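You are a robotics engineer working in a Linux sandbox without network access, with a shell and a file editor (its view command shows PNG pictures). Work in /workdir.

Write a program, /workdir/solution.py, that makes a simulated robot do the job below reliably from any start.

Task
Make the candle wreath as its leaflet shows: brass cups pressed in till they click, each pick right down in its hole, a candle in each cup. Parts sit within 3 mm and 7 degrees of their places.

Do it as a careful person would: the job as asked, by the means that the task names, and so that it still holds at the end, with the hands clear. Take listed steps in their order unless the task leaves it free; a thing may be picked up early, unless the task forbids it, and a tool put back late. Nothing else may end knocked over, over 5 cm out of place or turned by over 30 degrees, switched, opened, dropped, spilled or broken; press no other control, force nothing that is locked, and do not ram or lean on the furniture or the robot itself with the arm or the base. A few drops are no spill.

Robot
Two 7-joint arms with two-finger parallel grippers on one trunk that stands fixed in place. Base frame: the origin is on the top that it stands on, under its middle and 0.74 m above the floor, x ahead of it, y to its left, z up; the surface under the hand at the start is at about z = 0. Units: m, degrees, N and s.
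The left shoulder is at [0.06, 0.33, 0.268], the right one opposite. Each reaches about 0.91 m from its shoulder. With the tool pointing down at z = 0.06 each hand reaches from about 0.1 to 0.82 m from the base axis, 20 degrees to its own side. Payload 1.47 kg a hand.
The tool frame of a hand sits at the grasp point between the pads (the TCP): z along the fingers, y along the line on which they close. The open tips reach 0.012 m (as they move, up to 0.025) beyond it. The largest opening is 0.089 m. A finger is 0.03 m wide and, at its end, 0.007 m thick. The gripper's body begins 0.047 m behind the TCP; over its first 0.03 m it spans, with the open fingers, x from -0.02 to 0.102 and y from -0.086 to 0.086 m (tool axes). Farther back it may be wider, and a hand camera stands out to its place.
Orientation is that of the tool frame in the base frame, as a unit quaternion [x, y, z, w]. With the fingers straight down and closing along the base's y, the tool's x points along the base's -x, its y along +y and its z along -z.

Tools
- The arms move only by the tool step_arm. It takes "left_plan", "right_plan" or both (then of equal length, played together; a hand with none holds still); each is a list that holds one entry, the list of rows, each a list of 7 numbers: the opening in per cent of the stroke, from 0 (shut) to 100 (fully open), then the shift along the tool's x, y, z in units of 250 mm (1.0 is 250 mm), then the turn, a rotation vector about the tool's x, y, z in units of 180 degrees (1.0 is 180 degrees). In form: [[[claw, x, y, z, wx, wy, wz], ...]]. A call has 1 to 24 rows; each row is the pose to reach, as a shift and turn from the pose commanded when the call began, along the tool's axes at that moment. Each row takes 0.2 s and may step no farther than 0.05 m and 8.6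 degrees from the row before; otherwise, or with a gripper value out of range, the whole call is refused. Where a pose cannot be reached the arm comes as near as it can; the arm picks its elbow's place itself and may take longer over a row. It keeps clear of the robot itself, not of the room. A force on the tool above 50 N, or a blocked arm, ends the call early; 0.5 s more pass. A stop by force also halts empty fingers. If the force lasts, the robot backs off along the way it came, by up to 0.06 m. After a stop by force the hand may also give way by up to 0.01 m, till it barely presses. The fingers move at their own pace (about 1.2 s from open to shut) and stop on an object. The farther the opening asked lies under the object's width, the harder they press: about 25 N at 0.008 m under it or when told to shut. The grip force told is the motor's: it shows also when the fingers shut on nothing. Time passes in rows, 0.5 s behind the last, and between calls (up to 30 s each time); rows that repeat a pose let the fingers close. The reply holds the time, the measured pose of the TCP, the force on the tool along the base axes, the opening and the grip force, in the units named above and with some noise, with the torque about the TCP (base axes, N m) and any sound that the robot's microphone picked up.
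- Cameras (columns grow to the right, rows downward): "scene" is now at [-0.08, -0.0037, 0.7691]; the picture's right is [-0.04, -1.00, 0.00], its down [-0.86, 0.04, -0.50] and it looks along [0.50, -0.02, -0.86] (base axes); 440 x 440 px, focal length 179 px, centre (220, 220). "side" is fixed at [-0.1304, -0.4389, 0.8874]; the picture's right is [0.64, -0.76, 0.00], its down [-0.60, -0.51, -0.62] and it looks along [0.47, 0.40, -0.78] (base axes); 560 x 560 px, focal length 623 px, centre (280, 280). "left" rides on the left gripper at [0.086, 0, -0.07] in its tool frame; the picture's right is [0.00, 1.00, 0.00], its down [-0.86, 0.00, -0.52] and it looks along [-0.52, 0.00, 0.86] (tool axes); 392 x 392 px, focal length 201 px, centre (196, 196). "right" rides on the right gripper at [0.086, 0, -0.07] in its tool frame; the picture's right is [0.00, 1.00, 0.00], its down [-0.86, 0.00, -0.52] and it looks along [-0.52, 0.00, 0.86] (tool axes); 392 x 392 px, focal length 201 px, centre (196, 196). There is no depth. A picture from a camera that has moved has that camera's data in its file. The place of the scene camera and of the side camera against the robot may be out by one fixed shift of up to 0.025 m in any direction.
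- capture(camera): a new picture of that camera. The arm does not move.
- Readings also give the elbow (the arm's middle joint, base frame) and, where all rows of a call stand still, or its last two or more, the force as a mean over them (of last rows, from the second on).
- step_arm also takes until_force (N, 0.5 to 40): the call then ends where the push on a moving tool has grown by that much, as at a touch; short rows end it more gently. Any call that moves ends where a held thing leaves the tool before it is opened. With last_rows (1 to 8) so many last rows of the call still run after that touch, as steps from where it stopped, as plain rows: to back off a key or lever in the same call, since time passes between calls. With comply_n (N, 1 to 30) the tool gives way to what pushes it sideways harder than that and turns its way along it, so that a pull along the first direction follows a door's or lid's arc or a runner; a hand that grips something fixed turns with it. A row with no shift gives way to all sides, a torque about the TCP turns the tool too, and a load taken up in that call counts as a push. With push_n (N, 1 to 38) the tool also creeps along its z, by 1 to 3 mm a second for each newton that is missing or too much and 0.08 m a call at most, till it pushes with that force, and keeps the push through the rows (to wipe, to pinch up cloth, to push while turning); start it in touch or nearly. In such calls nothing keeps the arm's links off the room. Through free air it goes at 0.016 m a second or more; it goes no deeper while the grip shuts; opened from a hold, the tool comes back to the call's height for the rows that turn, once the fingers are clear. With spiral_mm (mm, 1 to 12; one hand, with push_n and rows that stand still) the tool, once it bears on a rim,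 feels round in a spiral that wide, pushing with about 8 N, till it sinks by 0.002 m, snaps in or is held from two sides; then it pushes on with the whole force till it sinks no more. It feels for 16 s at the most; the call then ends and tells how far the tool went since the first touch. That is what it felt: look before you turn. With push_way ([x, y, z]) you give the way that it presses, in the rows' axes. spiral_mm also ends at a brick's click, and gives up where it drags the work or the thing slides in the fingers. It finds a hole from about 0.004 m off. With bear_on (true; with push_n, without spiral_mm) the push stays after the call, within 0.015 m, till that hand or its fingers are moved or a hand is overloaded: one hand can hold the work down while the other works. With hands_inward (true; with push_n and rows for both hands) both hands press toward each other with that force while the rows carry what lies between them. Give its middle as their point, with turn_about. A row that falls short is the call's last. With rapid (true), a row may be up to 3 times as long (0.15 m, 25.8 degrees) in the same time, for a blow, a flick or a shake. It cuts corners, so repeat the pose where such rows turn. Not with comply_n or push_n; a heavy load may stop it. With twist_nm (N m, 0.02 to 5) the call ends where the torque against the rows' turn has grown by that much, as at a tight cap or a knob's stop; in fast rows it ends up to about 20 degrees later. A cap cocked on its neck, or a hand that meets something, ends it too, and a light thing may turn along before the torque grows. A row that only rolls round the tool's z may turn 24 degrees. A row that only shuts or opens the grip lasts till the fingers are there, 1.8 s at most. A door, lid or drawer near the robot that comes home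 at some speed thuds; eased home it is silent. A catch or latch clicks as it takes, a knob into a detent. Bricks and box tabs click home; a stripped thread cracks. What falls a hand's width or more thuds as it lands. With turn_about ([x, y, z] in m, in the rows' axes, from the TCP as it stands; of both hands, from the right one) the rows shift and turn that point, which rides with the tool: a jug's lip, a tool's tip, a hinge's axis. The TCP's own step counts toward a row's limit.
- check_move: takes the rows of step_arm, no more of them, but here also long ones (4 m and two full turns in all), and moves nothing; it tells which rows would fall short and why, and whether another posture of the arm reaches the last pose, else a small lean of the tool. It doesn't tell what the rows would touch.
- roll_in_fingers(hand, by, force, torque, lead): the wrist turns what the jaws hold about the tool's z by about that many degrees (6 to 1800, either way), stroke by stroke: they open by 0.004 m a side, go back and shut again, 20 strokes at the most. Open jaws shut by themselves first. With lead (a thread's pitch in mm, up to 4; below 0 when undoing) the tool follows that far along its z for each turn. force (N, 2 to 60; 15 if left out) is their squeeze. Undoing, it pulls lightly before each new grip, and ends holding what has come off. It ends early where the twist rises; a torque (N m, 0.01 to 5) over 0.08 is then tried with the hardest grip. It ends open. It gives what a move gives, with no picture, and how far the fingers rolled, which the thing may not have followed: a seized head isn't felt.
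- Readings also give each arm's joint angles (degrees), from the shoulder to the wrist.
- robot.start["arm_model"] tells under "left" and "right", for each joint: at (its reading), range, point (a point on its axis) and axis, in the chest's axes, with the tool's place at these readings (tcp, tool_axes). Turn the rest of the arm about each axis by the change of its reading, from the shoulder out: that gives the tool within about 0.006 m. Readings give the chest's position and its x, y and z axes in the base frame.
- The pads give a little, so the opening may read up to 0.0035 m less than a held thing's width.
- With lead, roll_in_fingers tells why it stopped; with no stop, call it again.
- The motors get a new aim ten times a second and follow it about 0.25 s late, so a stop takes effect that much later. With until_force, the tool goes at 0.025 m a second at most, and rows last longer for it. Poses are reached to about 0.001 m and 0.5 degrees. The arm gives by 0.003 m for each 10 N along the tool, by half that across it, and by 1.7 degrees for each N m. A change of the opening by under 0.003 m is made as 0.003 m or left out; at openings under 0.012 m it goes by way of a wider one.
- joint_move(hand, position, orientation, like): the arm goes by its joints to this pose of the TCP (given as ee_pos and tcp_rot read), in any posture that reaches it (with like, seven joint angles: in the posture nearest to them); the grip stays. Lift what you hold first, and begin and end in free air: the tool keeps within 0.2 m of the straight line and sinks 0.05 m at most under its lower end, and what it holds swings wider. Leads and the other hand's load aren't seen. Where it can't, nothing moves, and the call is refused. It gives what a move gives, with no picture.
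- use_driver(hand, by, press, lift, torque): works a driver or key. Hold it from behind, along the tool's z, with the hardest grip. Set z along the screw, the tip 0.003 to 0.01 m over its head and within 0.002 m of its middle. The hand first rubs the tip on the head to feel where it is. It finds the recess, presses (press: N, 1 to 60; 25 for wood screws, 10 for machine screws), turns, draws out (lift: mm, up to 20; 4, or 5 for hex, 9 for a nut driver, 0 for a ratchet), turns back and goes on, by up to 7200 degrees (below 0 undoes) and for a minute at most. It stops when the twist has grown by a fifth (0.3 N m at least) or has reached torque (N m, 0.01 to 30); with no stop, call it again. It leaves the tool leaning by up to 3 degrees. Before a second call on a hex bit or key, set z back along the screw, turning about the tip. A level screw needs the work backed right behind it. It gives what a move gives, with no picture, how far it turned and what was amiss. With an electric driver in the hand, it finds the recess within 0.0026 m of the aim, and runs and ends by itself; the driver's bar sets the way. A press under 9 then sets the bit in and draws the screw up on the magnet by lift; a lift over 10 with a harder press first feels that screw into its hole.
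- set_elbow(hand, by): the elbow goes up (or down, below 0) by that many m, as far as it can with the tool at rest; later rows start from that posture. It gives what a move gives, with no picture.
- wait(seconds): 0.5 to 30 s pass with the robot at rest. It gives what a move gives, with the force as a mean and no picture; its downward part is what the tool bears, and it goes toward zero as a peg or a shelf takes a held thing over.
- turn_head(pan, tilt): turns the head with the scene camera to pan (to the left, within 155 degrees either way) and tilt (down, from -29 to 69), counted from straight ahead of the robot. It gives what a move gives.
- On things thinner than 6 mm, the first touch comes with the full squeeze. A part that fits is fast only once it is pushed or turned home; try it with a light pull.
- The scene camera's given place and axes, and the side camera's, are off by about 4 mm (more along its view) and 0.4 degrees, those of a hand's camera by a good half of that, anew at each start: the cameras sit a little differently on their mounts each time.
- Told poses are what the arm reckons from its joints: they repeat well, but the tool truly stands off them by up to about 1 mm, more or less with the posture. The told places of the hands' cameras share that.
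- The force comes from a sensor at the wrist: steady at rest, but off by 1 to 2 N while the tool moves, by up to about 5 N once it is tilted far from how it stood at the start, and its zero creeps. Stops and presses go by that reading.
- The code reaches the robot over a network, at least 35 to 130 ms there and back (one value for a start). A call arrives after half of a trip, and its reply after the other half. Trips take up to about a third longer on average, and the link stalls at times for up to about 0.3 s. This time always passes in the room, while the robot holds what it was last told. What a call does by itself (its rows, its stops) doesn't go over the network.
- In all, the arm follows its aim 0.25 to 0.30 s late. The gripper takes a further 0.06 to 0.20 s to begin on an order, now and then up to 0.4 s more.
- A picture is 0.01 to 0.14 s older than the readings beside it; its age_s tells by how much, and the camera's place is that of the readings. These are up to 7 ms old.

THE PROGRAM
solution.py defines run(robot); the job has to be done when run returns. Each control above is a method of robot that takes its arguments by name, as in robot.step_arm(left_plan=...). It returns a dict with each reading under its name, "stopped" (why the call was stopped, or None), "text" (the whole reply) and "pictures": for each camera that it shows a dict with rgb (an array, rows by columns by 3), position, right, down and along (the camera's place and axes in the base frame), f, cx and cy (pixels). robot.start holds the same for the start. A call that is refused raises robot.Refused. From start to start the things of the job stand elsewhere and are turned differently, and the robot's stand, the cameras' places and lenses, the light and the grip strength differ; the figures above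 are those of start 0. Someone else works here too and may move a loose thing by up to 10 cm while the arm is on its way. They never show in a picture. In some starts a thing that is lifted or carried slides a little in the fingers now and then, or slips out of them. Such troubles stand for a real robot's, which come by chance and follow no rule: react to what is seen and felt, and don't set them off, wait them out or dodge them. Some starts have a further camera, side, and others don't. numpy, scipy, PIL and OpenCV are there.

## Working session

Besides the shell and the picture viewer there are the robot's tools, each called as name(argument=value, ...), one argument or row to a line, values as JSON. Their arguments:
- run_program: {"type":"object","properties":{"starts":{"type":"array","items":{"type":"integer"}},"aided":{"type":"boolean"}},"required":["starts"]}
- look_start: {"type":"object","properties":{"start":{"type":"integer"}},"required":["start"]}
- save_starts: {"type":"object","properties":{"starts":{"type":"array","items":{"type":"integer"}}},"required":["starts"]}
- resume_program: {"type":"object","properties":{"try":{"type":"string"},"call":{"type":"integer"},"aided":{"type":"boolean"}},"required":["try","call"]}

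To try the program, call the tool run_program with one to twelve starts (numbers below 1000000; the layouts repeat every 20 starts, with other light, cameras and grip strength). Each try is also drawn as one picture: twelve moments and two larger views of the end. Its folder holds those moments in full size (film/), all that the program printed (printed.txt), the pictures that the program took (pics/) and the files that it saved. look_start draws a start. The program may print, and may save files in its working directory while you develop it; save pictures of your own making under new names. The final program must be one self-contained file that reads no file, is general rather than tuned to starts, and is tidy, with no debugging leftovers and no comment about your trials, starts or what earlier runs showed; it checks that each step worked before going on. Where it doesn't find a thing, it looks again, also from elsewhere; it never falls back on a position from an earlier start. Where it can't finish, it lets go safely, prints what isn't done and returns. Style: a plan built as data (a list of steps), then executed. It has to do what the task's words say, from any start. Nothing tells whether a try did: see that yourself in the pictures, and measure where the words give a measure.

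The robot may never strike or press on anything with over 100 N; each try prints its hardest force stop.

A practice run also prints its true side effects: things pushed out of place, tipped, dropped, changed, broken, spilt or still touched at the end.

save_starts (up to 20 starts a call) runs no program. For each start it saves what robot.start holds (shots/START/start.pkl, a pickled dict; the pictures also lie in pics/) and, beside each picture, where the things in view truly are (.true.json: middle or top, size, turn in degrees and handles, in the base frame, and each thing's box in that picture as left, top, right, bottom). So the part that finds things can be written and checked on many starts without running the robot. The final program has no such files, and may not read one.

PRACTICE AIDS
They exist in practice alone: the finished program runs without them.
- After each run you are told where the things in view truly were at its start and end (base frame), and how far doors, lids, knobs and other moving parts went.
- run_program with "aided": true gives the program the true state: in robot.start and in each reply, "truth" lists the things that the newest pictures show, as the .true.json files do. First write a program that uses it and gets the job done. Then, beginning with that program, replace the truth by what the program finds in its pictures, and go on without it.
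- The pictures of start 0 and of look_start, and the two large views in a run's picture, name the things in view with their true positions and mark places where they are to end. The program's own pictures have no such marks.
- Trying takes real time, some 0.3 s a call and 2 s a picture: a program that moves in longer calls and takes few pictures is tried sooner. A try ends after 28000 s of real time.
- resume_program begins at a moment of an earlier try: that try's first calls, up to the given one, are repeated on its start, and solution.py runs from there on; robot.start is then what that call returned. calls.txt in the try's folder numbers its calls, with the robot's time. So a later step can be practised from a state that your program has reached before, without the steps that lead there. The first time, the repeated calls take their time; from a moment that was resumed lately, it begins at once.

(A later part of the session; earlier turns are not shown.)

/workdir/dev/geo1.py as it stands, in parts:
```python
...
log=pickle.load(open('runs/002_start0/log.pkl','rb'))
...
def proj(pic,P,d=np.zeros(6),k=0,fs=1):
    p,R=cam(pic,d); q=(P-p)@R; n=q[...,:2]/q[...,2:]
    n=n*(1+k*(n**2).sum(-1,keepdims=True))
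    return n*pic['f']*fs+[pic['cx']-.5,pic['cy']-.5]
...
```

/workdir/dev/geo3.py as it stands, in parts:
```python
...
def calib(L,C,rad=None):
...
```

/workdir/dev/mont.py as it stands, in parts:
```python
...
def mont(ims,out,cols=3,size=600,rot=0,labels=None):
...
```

```bash
cd /workdir; cat dev/ex2.py dev/ex3.py dev/geo1.py dev/geo3.py dev/mont.py
```

```text
def posture(K,side,p,R):
    az=np.arctan2(p[1]-K.P[0][1],p[0]-K.P[0][0]); best=None
    psi=np.arctan2(-R[1,0],-R[0,0])
    j7=(side*(psi-az))%(2*np.pi)-np.pi
    q=np.array([-side*az,0,0,2.1,0,1.1,j7])
    return K.ik(p,R,q,pref=0,n=200)
class Arm2(Arm):
    def __init__(s,robot,n):
        super().__init__(robot,n); s.K=Kin(robot.start,n); s.side=1 if n=='left' else -1
    def jump(s,p,R):
        p=np.array(p,float); q,e=posture(s.K,s.side,p,R)
        t0=s.last['t']
        try:
            s.last=s.r.joint_move(hand=s.n,position=p.tolist(),orientation=Rot.from_matrix(R).as_quat().tolist(),like=np.degrees(q).tolist())
        except s.r.Refused as ex:
            print('REFUSED',ex,np.degrees(q).round(1),e); return
        s.p,s.R=p,R; m,M=s.meas()
        if 0: print(s.n,'jump t',s.last['t'],'err',((m-p)*1000).round(1),np.degrees(Rot.from_matrix(M.T@R).magnitude()).round(2),'want',np.degrees(q).round(1),'got',s.last[s.n+'_joint angles'],s.last['stopped'])
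    def view(s,target,dist,R,tag):
        s.jump(np.array(target)-R@(CAM+ALONG*dist),R); s.snap(tag); s.log[-1].update(hand=s.n,p=s.meas()[0],R=s.meas()[1])
def ring_true(robot):
    T=robot.start['truth']; c=[t['centre'] for t in T if t['name']=='red candle']
    ys=sorted(t[1] for t in c); return np.array([c[0][0]-0.105,(ys[0]+ys[-1])/2,0])
def run(robot):
    C=ring_true(robot); print(C)
    A=[Arm2(robot,'left'),Arm2(robot,'right')]
    for a in A: a.jump(C+[0,a.side*0.33,0.25],Rz(a.side*90)@DOWN)

    for a in A:
        s=a.side
        for yaw,d in [(90,0.3),(30,0.22),(90,0.21),(180,0.22),(270,0.22)]:
            a.view(C+[0,0,0.03],d,Rz(s*yaw)@DOWN,'ring')
        for yaw in (270,180,90):
            a.view(C+[0,s*0.25,0.04],0.28,Rz(s*yaw)@DOWN,'rack')
        for yaw in (60,120,180,230,290):
            a.view(C+[0,s*0.40,0.02],0.20,Rz(s*yaw)@DOWN,'cups')
        a.jump(C+[0,a.side*0.33,0.25],Rz(a.side*180)@DOWN)
    pickle.dump(dict(C=C,log=A[0].log+A[1].log,truth=robot.start['truth']),open('log.pkl','wb'))
def extra(r):
    return ' | '.join(l for l in r['text'].split('\n') if not l.startswith(('left_','right_','chest','head','t:')))
def run(robot):
    C=ring_true(robot)
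    L,R=A=[Arm2(robot,'left'),Arm2(robot,'right')]
    for a in A: a.jump(C+[0,a.side*0.33,0.25],Rz(a.side*90)@DOWN)
    Q=Rz(90)@DOWN
    for yaw,d in [(90,0.3),(30,0.22),(180,0.22),(270,0.22)]:
        L.view(C+[0,0,0.03],d,Rz(yaw)@DOWN,'ring')
    L.jump(C+[0,0.1,0.15],Q)
    for c in (75,50,25,0):
        L.go(L.p,claw=c,hold=5); L.snap('open')
    for name,xy,z in [('ring',[0,0.127],0.03),('board',[0,0],0.008),('rack',[-0.1,0.35],0.028),('table',[-0.1,0.46],0)]:
        print(name)
        L.verbose=False
        L.go(C+[*xy,0.15]); L.go(C+[*xy,z+0.032]); L.verbose=True
        L.go(C+[*xy,z+0.015],step=0.001,until_force=3); print(extra(L.last))
        L.verbose=False; L.go(C+[*xy,0.15]); L.verbose=True
    def hole(k): return C+[0.111*np.cos(k*np.pi/8),0.111*np.sin(k*np.pi/8),0]
    for name,src,zg,op,k,zend in [('cup',[-0.035,0.35],0.058,55,6,0.060),('box',[-0.105,0.21],0.074,62,7,0.076),('sun',[0.035,0.21],0.076,62,8,0.078),('candle',[0.105,0.21],0.105,45,6,0.13)]:
        print('=====',name)
        Q=Rz(k*22.5-90)@DOWN
        L.verbose=False
        L.jump(C+[*src,0.16],Q); L.go(L.p,claw=op,hold=1); L.snap(name)
        L.verbose=True
        L.go(C+[*src,zg],step=0.02,hold=1); L.snap(name)
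        L.go(L.p,claw=0); L.go(L.p,hold=2); L.snap(name)
        L.go(C+[*src,zg+0.03],step=0.005); L.go(C+[*src,0.17]); 
        L.go(hole(k)+[0,0,0.17]); L.snap(name)
        R.view(L.p+[0,0,-0.035],0.2,Rz(-270)@Ry(-40)@DOWN,name) if False else None
        L.go(hole(k)+[0,0,zend+0.028],hold=1); L.snap(name)
        for i in range(12):
            L.go(L.p+[0,0,-0.003],step=0.001,hold=2)
            if abs(L.last['left_ft_force'][2])>14: break
        print(extra(L.last))
        p=L.p.copy()
        L.go(L.p,hold=8,push_n=28); print(extra(L.last)); L.sync(); L.snap(name)
        L.go(L.p,claw=op); L.snap(name)
        L.go(hole(k)+[0,0,0.17]); L.snap(name)
    pickle.dump(dict(C=C,log=A[0].log+A[1].log),open('log.pkl','wb'))
    print('\n'*3000)
import pickle, numpy as np, cv2
from scipy.optimize import least_squares
from scipy.spatial.transform import Rotation as Rot
log=pickle.load(open('runs/002_start0/log.pkl','rb'))
ring=[l for l in log if l['tag']=='ring']
def cam(pic,d=np.zeros(6)):
    R=np.stack([pic['right'],pic['down'],pic['along']],1)
    U,_,V=np.linalg.svd(R); R=U@V
    return pic['position']+R@d[:3], R@Rot.from_rotvec(d[3:6]).as_matrix()
def proj(pic,P,d=np.zeros(6),k=0,fs=1):
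    p,R=cam(pic,d); q=(P-p)@R; n=q[...,:2]/q[...,2:]
    n=n*(1+k*(n**2).sum(-1,keepdims=True))
    return n*pic['f']*fs+[pic['cx']-.5,pic['cy']-.5]
def plane_view(pic,c,half,res,d=np.zeros(6)):
    n=int(round(half/res)); g=(np.arange(-n,n+1))*res
    P=np.stack(np.broadcast_arrays(c[0]-g[:,None],c[1]-g[None,:],c[2]),-1)
    uv=proj(pic,P,d).astype(np.float32)
    return cv2.remap(pic['rgb'],uv[...,0],uv[...,1],cv2.INTER_CUBIC),P
if __name__=='__main__':
    for l in ring: print(l['p'],l['q'],l['pic']['position'],l['pic']['age_s'])
    from mont import mont
    mont([plane_view(l['pic'],[0.33,-0.015,0.026],0.16,0.0005)[0] for l in ring],'v/a.png',3,641)
import glob,pickle,numpy as np
from geo1 import proj,plane_view,cam
from scipy.optimize import least_squares
from scipy.ndimage import map_coordinates
import cv2
np.set_printoptions(precision=2,suppress=True,linewidth=170)
def sample(pic,P,d):
    uv=proj(pic,P,d); im=pic['rgb'].astype(float)
    return np.stack([map_coordinates(im[...,c],[uv[...,1],uv[...,0]],order=1) for c in range(3)],-1)
def disc(pic,c,r,d,w=0.004):
    c=np.array(c,float)
    for it in range(3):
        th=np.arange(36)*np.pi/18; rr=r+np.linspace(-w,w,33)
        U=np.stack([np.cos(th),np.sin(th),0*th],1)
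        S=sample(pic,c+U[:,None]*rr[None,:,None],d)
        g=np.maximum(np.diff(S.sum(-1),axis=1),0)**2; rm=(rr[1:]+rr[:-1])/2
        e=(g*rm).sum(1)/(g.sum(1)+1e-9)
        A=np.c_[U[:,:2],np.ones(36)]; x=np.linalg.lstsq(A,e,rcond=None)[0]
        c[:2]+=x[:2]; r=x[2]; w=0.0028
    return c,r,np.std(e-A@x)
T=np.zeros((301,301),np.float32)
for k in range(16): cv2.circle(T,(int(round(150-109*np.sin(k*np.pi/8))),int(round(150-109*np.cos(k*np.pi/8)))),5 if k%4==2 else 13,1,-1)
def calib(L,C,rad=None):
    obs=[]
    for i,l in enumerate(L):
        pic=l['pic']; v,P=plane_view(pic,C+[0,0,0.032],0.165,0.001)
        m=cv2.matchTemplate(-v.min(-1).astype(np.float32),T,cv2.TM_CCOEFF_NORMED); a,b=np.unravel_index(m.argmax(),m.shape); c0=P[a+150,b+150]
        for k in range(16):
            a=k*np.pi/8; c,r,s=disc(pic,c0+0.109*np.array([np.cos(a),np.sin(a),0]),0.0055 if k%4==2 else 0.013,np.zeros(6),0.003)
            uv=proj(pic,c)
            if s<0.0003 and uv.min()>12 and uv.max()<380: obs.append((i,k,uv,r))
    def res(x):
        out=[]
        for i,k,uv,_ in obs:
            a=k*np.pi/8+x[4]; P=np.array([x[0]+x[3]*np.cos(a),x[1]+x[3]*np.sin(a),x[2]])
            out.append(proj(L[i]['pic'],P,x[5:11])-uv)
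        return np.r_[np.ravel(out),(x[3]-0.111)*1e5,(x[2]-0.032)*1e5,x[5:8]/0.0025*0.5,x[8:11]/0.004*0.5]
    r=least_squares(res,np.r_[C[:2],0.03,0.11,0,np.zeros(6)],loss='soft_l1',f_scale=0.3,x_scale=0.01)
    return r,obs
if __name__=='__main__':
  for f in sorted(glob.glob('runs/00[34]*/log.pkl')):
    D=pickle.load(open(f,'rb')); C=D['C']; D['cal']={}
    for h in ('left','right'):
        L=[l for l in D['log'] if l['tag']=='ring' and l['hand']==h]
        r,obs=calib(L,C); x=r.x
        print(f[5:16],h[0],len(obs),'C',(x[:3]-C)*1000,'rad',round(x[3]*1000,2),'yaw',round(np.degrees(x[4]),2),'cam',x[5:8]*1000,np.degrees(x[8:11]),round(np.std(r.fun),2), np.median([o[3] for o in obs if o[1]%4==2]).round(4),np.median([o[3] for o in obs if o[1]%4!=2]).round(4))
        D['cal'][h]=x
    pickle.dump(D,open(f,'wb'))
import sys
from PIL import Image, ImageDraw
def mont(ims,out,cols=3,size=600,rot=0,labels=None):
    rows=(len(ims)+cols-1)//cols
    W=Image.new('RGB',(cols*size,rows*size))
    for i,im in enumerate(ims):
        if isinstance(im,str): lab=im.split('/')[-1]; im=Image.open(im).convert('RGB')
        else:
            lab=str(i)
            if not isinstance(im,Image.Image): im=Image.fromarray(im)
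        if labels: lab=labels[i]
        im=im.rotate(rot).resize((size,size),Image.LANCZOS)
        ImageDraw.Draw(im).text((3,3),lab,fill=(255,0,255))
        W.paste(im,((i%cols)*size,(i//cols)*size))
    W.save(out)
if __name__=='__main__':
    mont(sys.argv[5:],sys.argv[1],int(sys.argv[2]),int(sys.argv[3]),int(sys.argv[4]))
```

View /workdir/start0/pics/000_side.png

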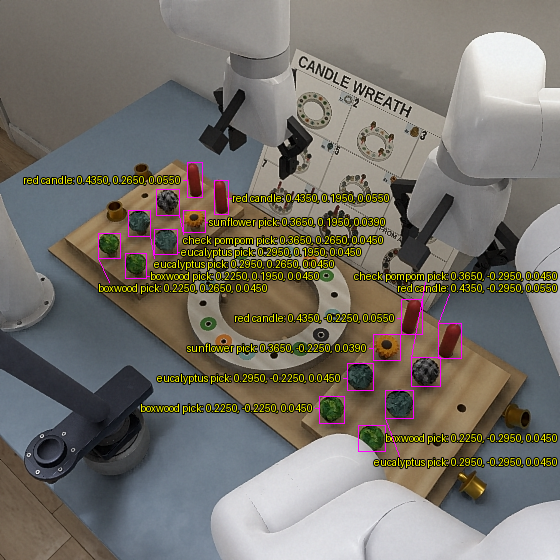

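```bash
cd /workdir; cat > dev/t8.py <<'E'
import pickle,sys
from mont import mont
D=pickle.load(open(sys.argv[1]+'/log.pkl','rb'))
L=[l for l in D['log'] if l['tag'] in sys.argv[2].split(',')]
mont([l['pic']['rgb'] for l in L],'v/a.png',int(sys.argv[3]),int(sys.argv[4]))
E
python dev/t8.py runs/004_start18 rack,cups 4 392; cat dev/t5.py dev/t7.py
```

```text
from geo3 import *
from mont import mont
def overlay(pic,d,c,a,prof,half=45,sc=10):
    a=np.array(a,float); a/=np.linalg.norm(a); u=np.cross(a,[0.3,0.9,0.1]); u/=np.linalg.norm(u); v=np.cross(a,u)
    m=np.round(proj(pic,c+a*np.mean([p[0] for p in prof]),d)).astype(int)
    im=cv2.getRectSubPix(pic['rgb'],(2*half+1,2*half+1),(float(m[0]),float(m[1])))
    im=(255*(im/255.)**0.7).astype(np.uint8)
    im=cv2.resize(im,None,fx=sc,fy=sc,interpolation=cv2.INTER_CUBIC)
    th=np.linspace(0,2*np.pi,40)[:,None]
    for h,r in prof:
        uv=(proj(pic,c+a*h+r*(np.cos(th)*u+np.sin(th)*v),d)-m+half+.5)*sc
        for p in uv: cv2.circle(im,(int(p[0]),int(p[1])),2,(255,0,255),-1)
    return im
if __name__=='__main__':
    D=pickle.load(open('runs/005_start0/log.pkl','rb')); C=D['C']
    r,obs=calib([l for l in D['log'] if l['tag']=='ring'],C); x=r.x; d=x[5:]; print((x[:3]-C)*1e3,d*1e3)
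    O=np.r_[x[:2],0]
    g=lambda t:[l['pic'] for l in D['log'] if l['tag']==t]
    cup=[(0,0.02),(0.002,0.02),(0.002,0.015),(0.025,0.015),(0.025,0.0115)]
    ims=[overlay(g('cup')[1],d,O+[-0.035,0.35,0.028],[0,0,1],cup),overlay(g('cup')[0],d,O+[-0.035,0.35,0.028],[0,0,1],cup,25,18)]
    pick=[(-0.017,0.002),(0,0.0035),(0,0.008),(0.006,0.008),(0.0315,0.0185)]
    k=7; H=O+[0.111*np.cos(k*np.pi/8),0.111*np.sin(k*np.pi/8),0]
    ims+=[overlay(g('box')[3],d,H+[0,0,0.028+0.17-0.0735],[0,0,1],pick),overlay(g('box')[1],d,O+[-0.105,0.21,0.028],[0,0,1],pick)]
    sun=[(0,0.008),(0.03,0.0195),(0.036,0.008)]
    ims+=[overlay(g('sun')[1],d,O+[0.035,0.21,0.028],[0,0,1],sun)]
    ims+=[overlay(g('candle')[1],d,O+[0.105,0.21,0.009],[0,0,1],[(0.019,0.011),(0.074,0.011),(0.086,0.002),(0.092,0.001)],55,8)]
    mont(ims,'v/a.png',3,600,180)
from geo3 import *
from mont import mont
rng=np.random.default_rng(0)
S={k:[] for k in ['brass','wood','table','box','euc','pom','sun','candle','white','finger']}
def ball(c,r,n=150):
    p=rng.normal(size=(n,3)); p*=r*rng.random((n,1))**0.5/np.linalg.norm(p,axis=1,keepdims=True); return c+p
def samp(pic,P,d):
    uv=proj(pic,P,d); u=np.abs(uv[:,0]-196); ok=(uv>2).all(1)&(uv<389).all(1)&((uv[:,1]<222)|((u<55)&(uv[:,1]<320)))
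    uv=np.round(uv[ok]).astype(int); return cv2.GaussianBlur(pic['rgb'].astype(np.float32),(0,0),0.6)[uv[:,1],uv[:,0]]
for f in sorted(glob.glob('runs/00[34]*/log.pkl')):
    D=pickle.load(open(f,'rb')); C=D['C']
    for h,s in (('left',1),('right',-1)):
        d=D['cal'][h][5:]; L=[l for l in D['log'] if l['hand']==h]
        a=np.arange(32)*np.pi/16
        W=[np.median(samp(l['pic'],C+np.c_[0.13*np.cos(a),0.13*np.sin(a),0*a+0.032],d),0) for l in L if l['tag']=='ring']
        w=np.median(W,0); print(f[5:16],h,w,np.round([x[1] for x in W]))
        for l in L:
            if l['tag']=='ring': continue
            g=lambda P:samp(l['pic'],C+P*[1,s,1],d)/w
            if l['tag']=='rack':
                for k,x,y,z,r in [('box',-0.105,0.28,0.0595,0.016),('euc',-0.035,0.28,0.0595,0.016),('pom',0.035,0.28,0.0595,0.016),('candle',0.105,0.28,0.07,0.009)]: S[k].append(g(ball(np.array([x,y,z]),r)))
                if not(s==-1 and ('start1/' in f or 'start8' in f)): S['sun'].append(g(np.c_[0.035+0.012*np.cos(a),0.21+0.012*np.sin(a),0*a+0.06]))
                S['wood'].append(g(np.c_[rng.uniform(-0.13,0.13,200),rng.uniform(0.315,0.375,200),np.full(200,0.028)]))
            else:
                S['table'].append(g(np.c_[rng.uniform(-0.13,0.13,100),rng.uniform(0.45,0.55,100),np.zeros(100)]))
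                im=cv2.GaussianBlur(l['pic']['rgb'].astype(np.float32),(0,0),0.6)/w
                m=(im[...,2]<0.4*im[...,1])&(im[...,0]>im[...,1]); m=cv2.morphologyEx(m.astype(np.uint8),cv2.MORPH_CLOSE,np.ones((5,5))); m=cv2.erode(m,np.ones((5,5)))
                P=im[m>0]; S['brass'].append(P[rng.permutation(len(P))[:150]])
                S['finger'].append(im[262:280,95:105].reshape(-1,3)[::6])
col=dict(brass=(200,160,0),wood=(150,90,60),table=(60,120,255),box=(0,190,0),euc=(0,150,150),pom=(0,0,0),sun=(255,100,0),candle=(220,0,0),finger=(255,0,255))
A=np.full((800,800,3),255,np.uint8); B=A.copy()
for k in col:
    P=np.concatenate(S[k]); Lg=np.log(P+0.03); u=Lg[:,0]-Lg[:,1]; v=Lg[:,2]-Lg[:,1]
    print(k,len(P),'u',np.percentile(u,[3,25,50,75,97]),'v',np.percentile(v,[3,25,50,75,97]),'G',np.percentile(P[:,1],[3,50,97]))
    for im,x,y in ((A,300+u*300,150-v*300),(B,780-np.clip(P[:,1],0,1.3)*580,150-v*300)):
        x=np.clip(x,0,799).astype(int); y=np.clip(y,0,799).astype(int); im[y,x]=col[k]
for t in np.arange(-2,2.1,0.5):
    for im in (A,B): cv2.line(im,(0,int(150-t*300)),(799,int(150-t*300)),(200,200,200)); cv2.putText(im,str(t),(2,int(150-t*300)),0,0.4,(0,0,0))
    cv2.line(A,(int(300+t*300),0),(int(300+t*300),799),(200,200,200)); cv2.putText(A,str(t),(int(300+t*300),790),0,0.4,(0,0,0))
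mont([A,B],'v/a.png',2,800)
```

View /workdir/v/a.png

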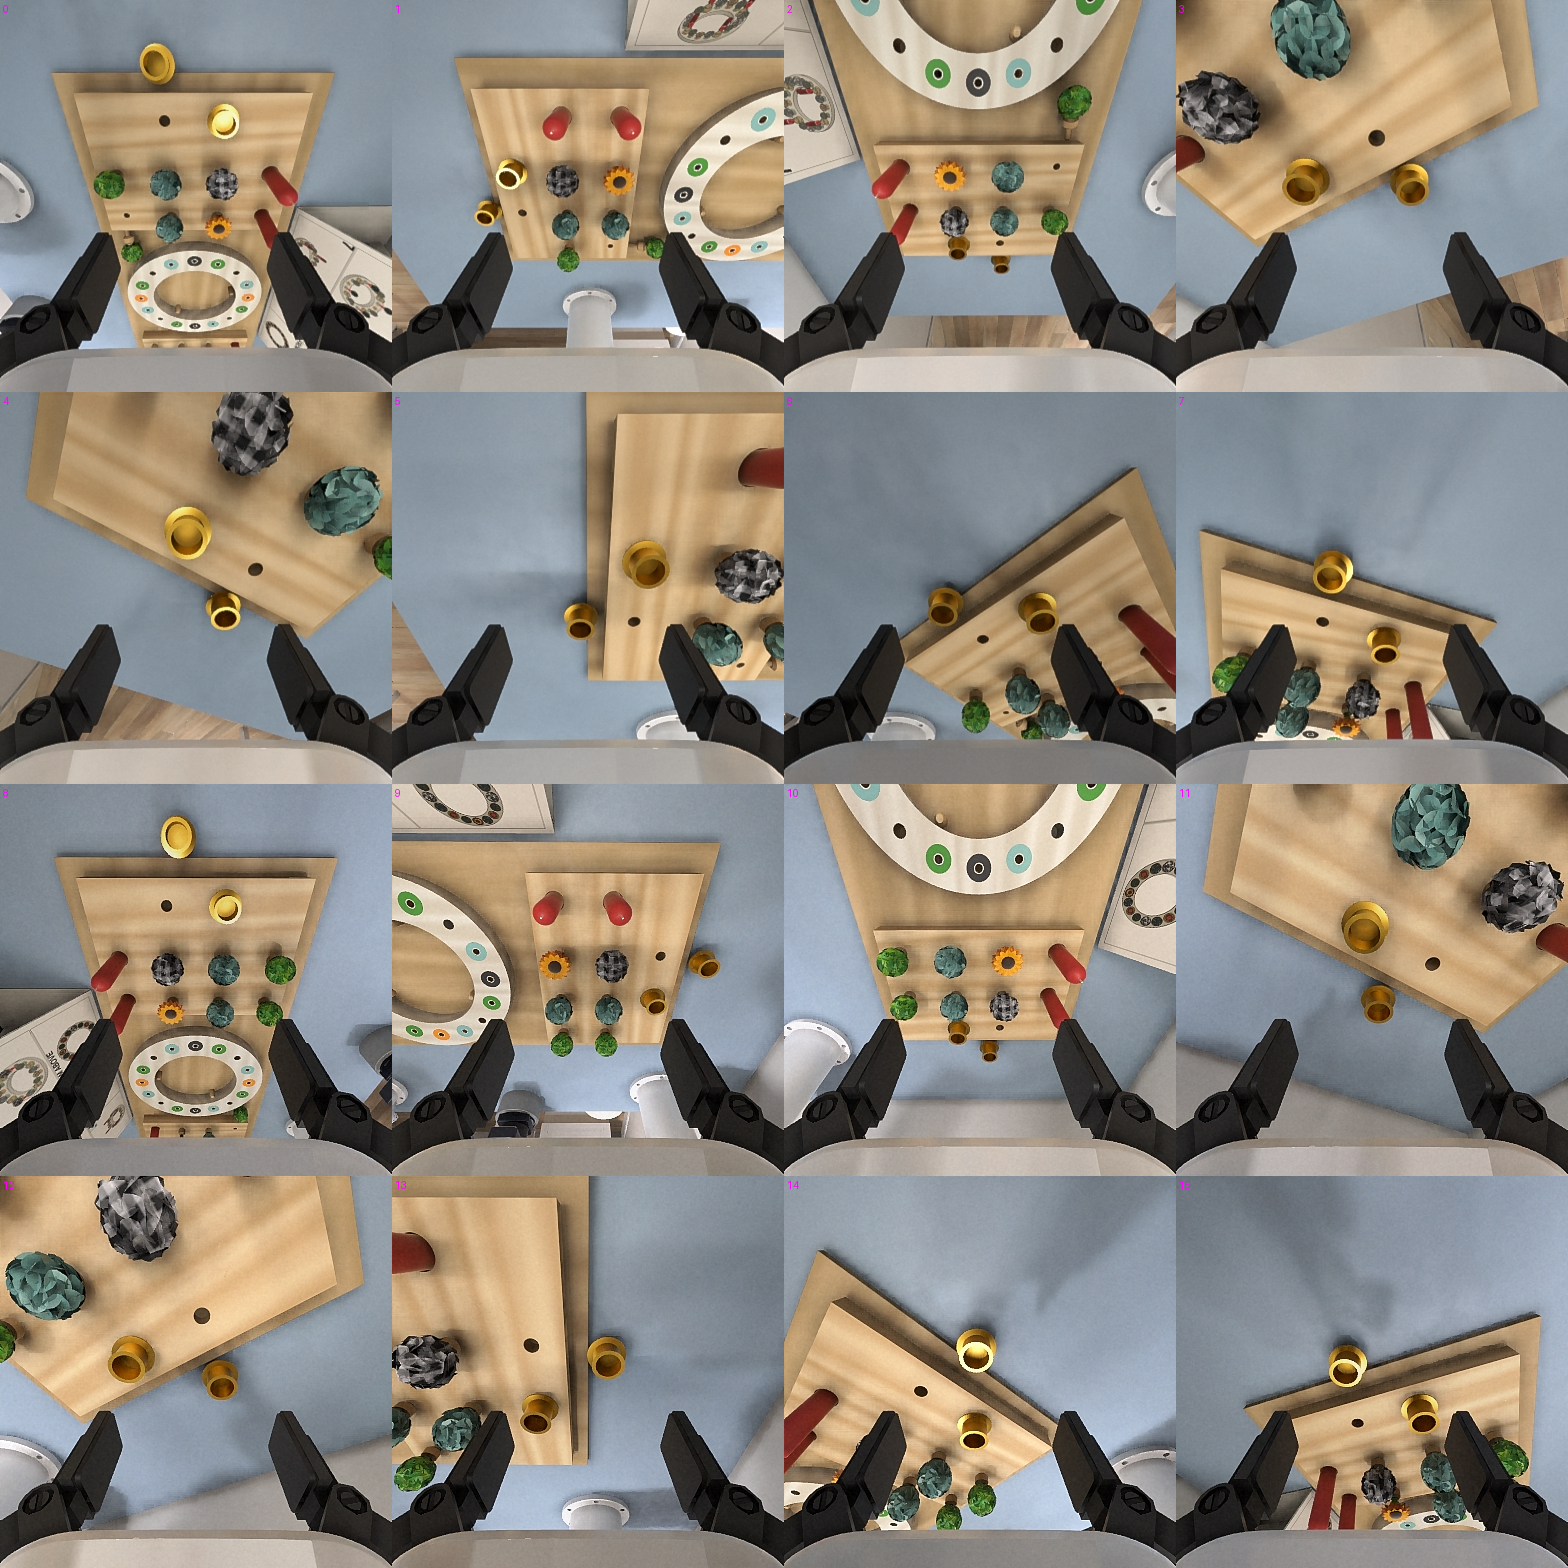

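```bash
cd /workdir; cat > dev/t9.py <<'E'
from geo3 import *
from mont import mont
D=pickle.load(open('runs/005_start0/log.pkl','rb')); C=D['C']
r,obs=calib([l for l in D['log'] if l['tag']=='ring'],C); d=r.x[5:]; print(d*1e3)
g=lambda t:[l['pic'] for l in D['log'] if l['tag']==t]
CAM=np.array([0.086,0,-0.07]); al=np.array([-0.518,0,0.8555]); 
def toolpic(pic):
    q=dict(pic); q.update(position=CAM,right=np.array([0,1.,0]),along=al,down=np.cross(al,[0,1,0])); return q
ims=[]
for pic,w in [(g('ring')[0],0.0888),(g('open')[1],0.0444),(g('open')[3],0.0),(g('box')[3],0.0364),(g('cup')[3],0.0293),(g('candle')[3],0.022)]:
    im=(255*(pic['rgb']/255.)**0.5).astype(np.uint8); im=cv2.resize(im,None,fx=3,fy=3,interpolation=cv2.INTER_CUBIC)
    tip=0.012+np.sqrt(0.055**2-(w/2-0.0089)**2)-0.042
    for s in (1,-1):
      for back,t,hw in [(0,0.007,0.015),(0.02,0.011,0.015),(0.04,0.016,0.015),(0.055,0.028,0.015)]:
        P=np.array([[hw,s*w/2,tip-back],[hw,s*(w/2+t),tip-back],[-hw,s*(w/2+t),tip-back],[-hw,s*w/2,tip-back]])
        uv=(proj(toolpic(pic),P,d)+.5)*3
        if s==1: cv2.polylines(im,[uv.astype(np.int32)],True,(255,0,255),1)
    ims.append(im[450:,220:946] if w<0.08 else im[450:,450:])
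mont(ims,'v/a.png',3,640)
E
python dev/t9.py
```

```text
[ 0.72  0.88 -7.21  3.39 -2.05 -3.77]
```

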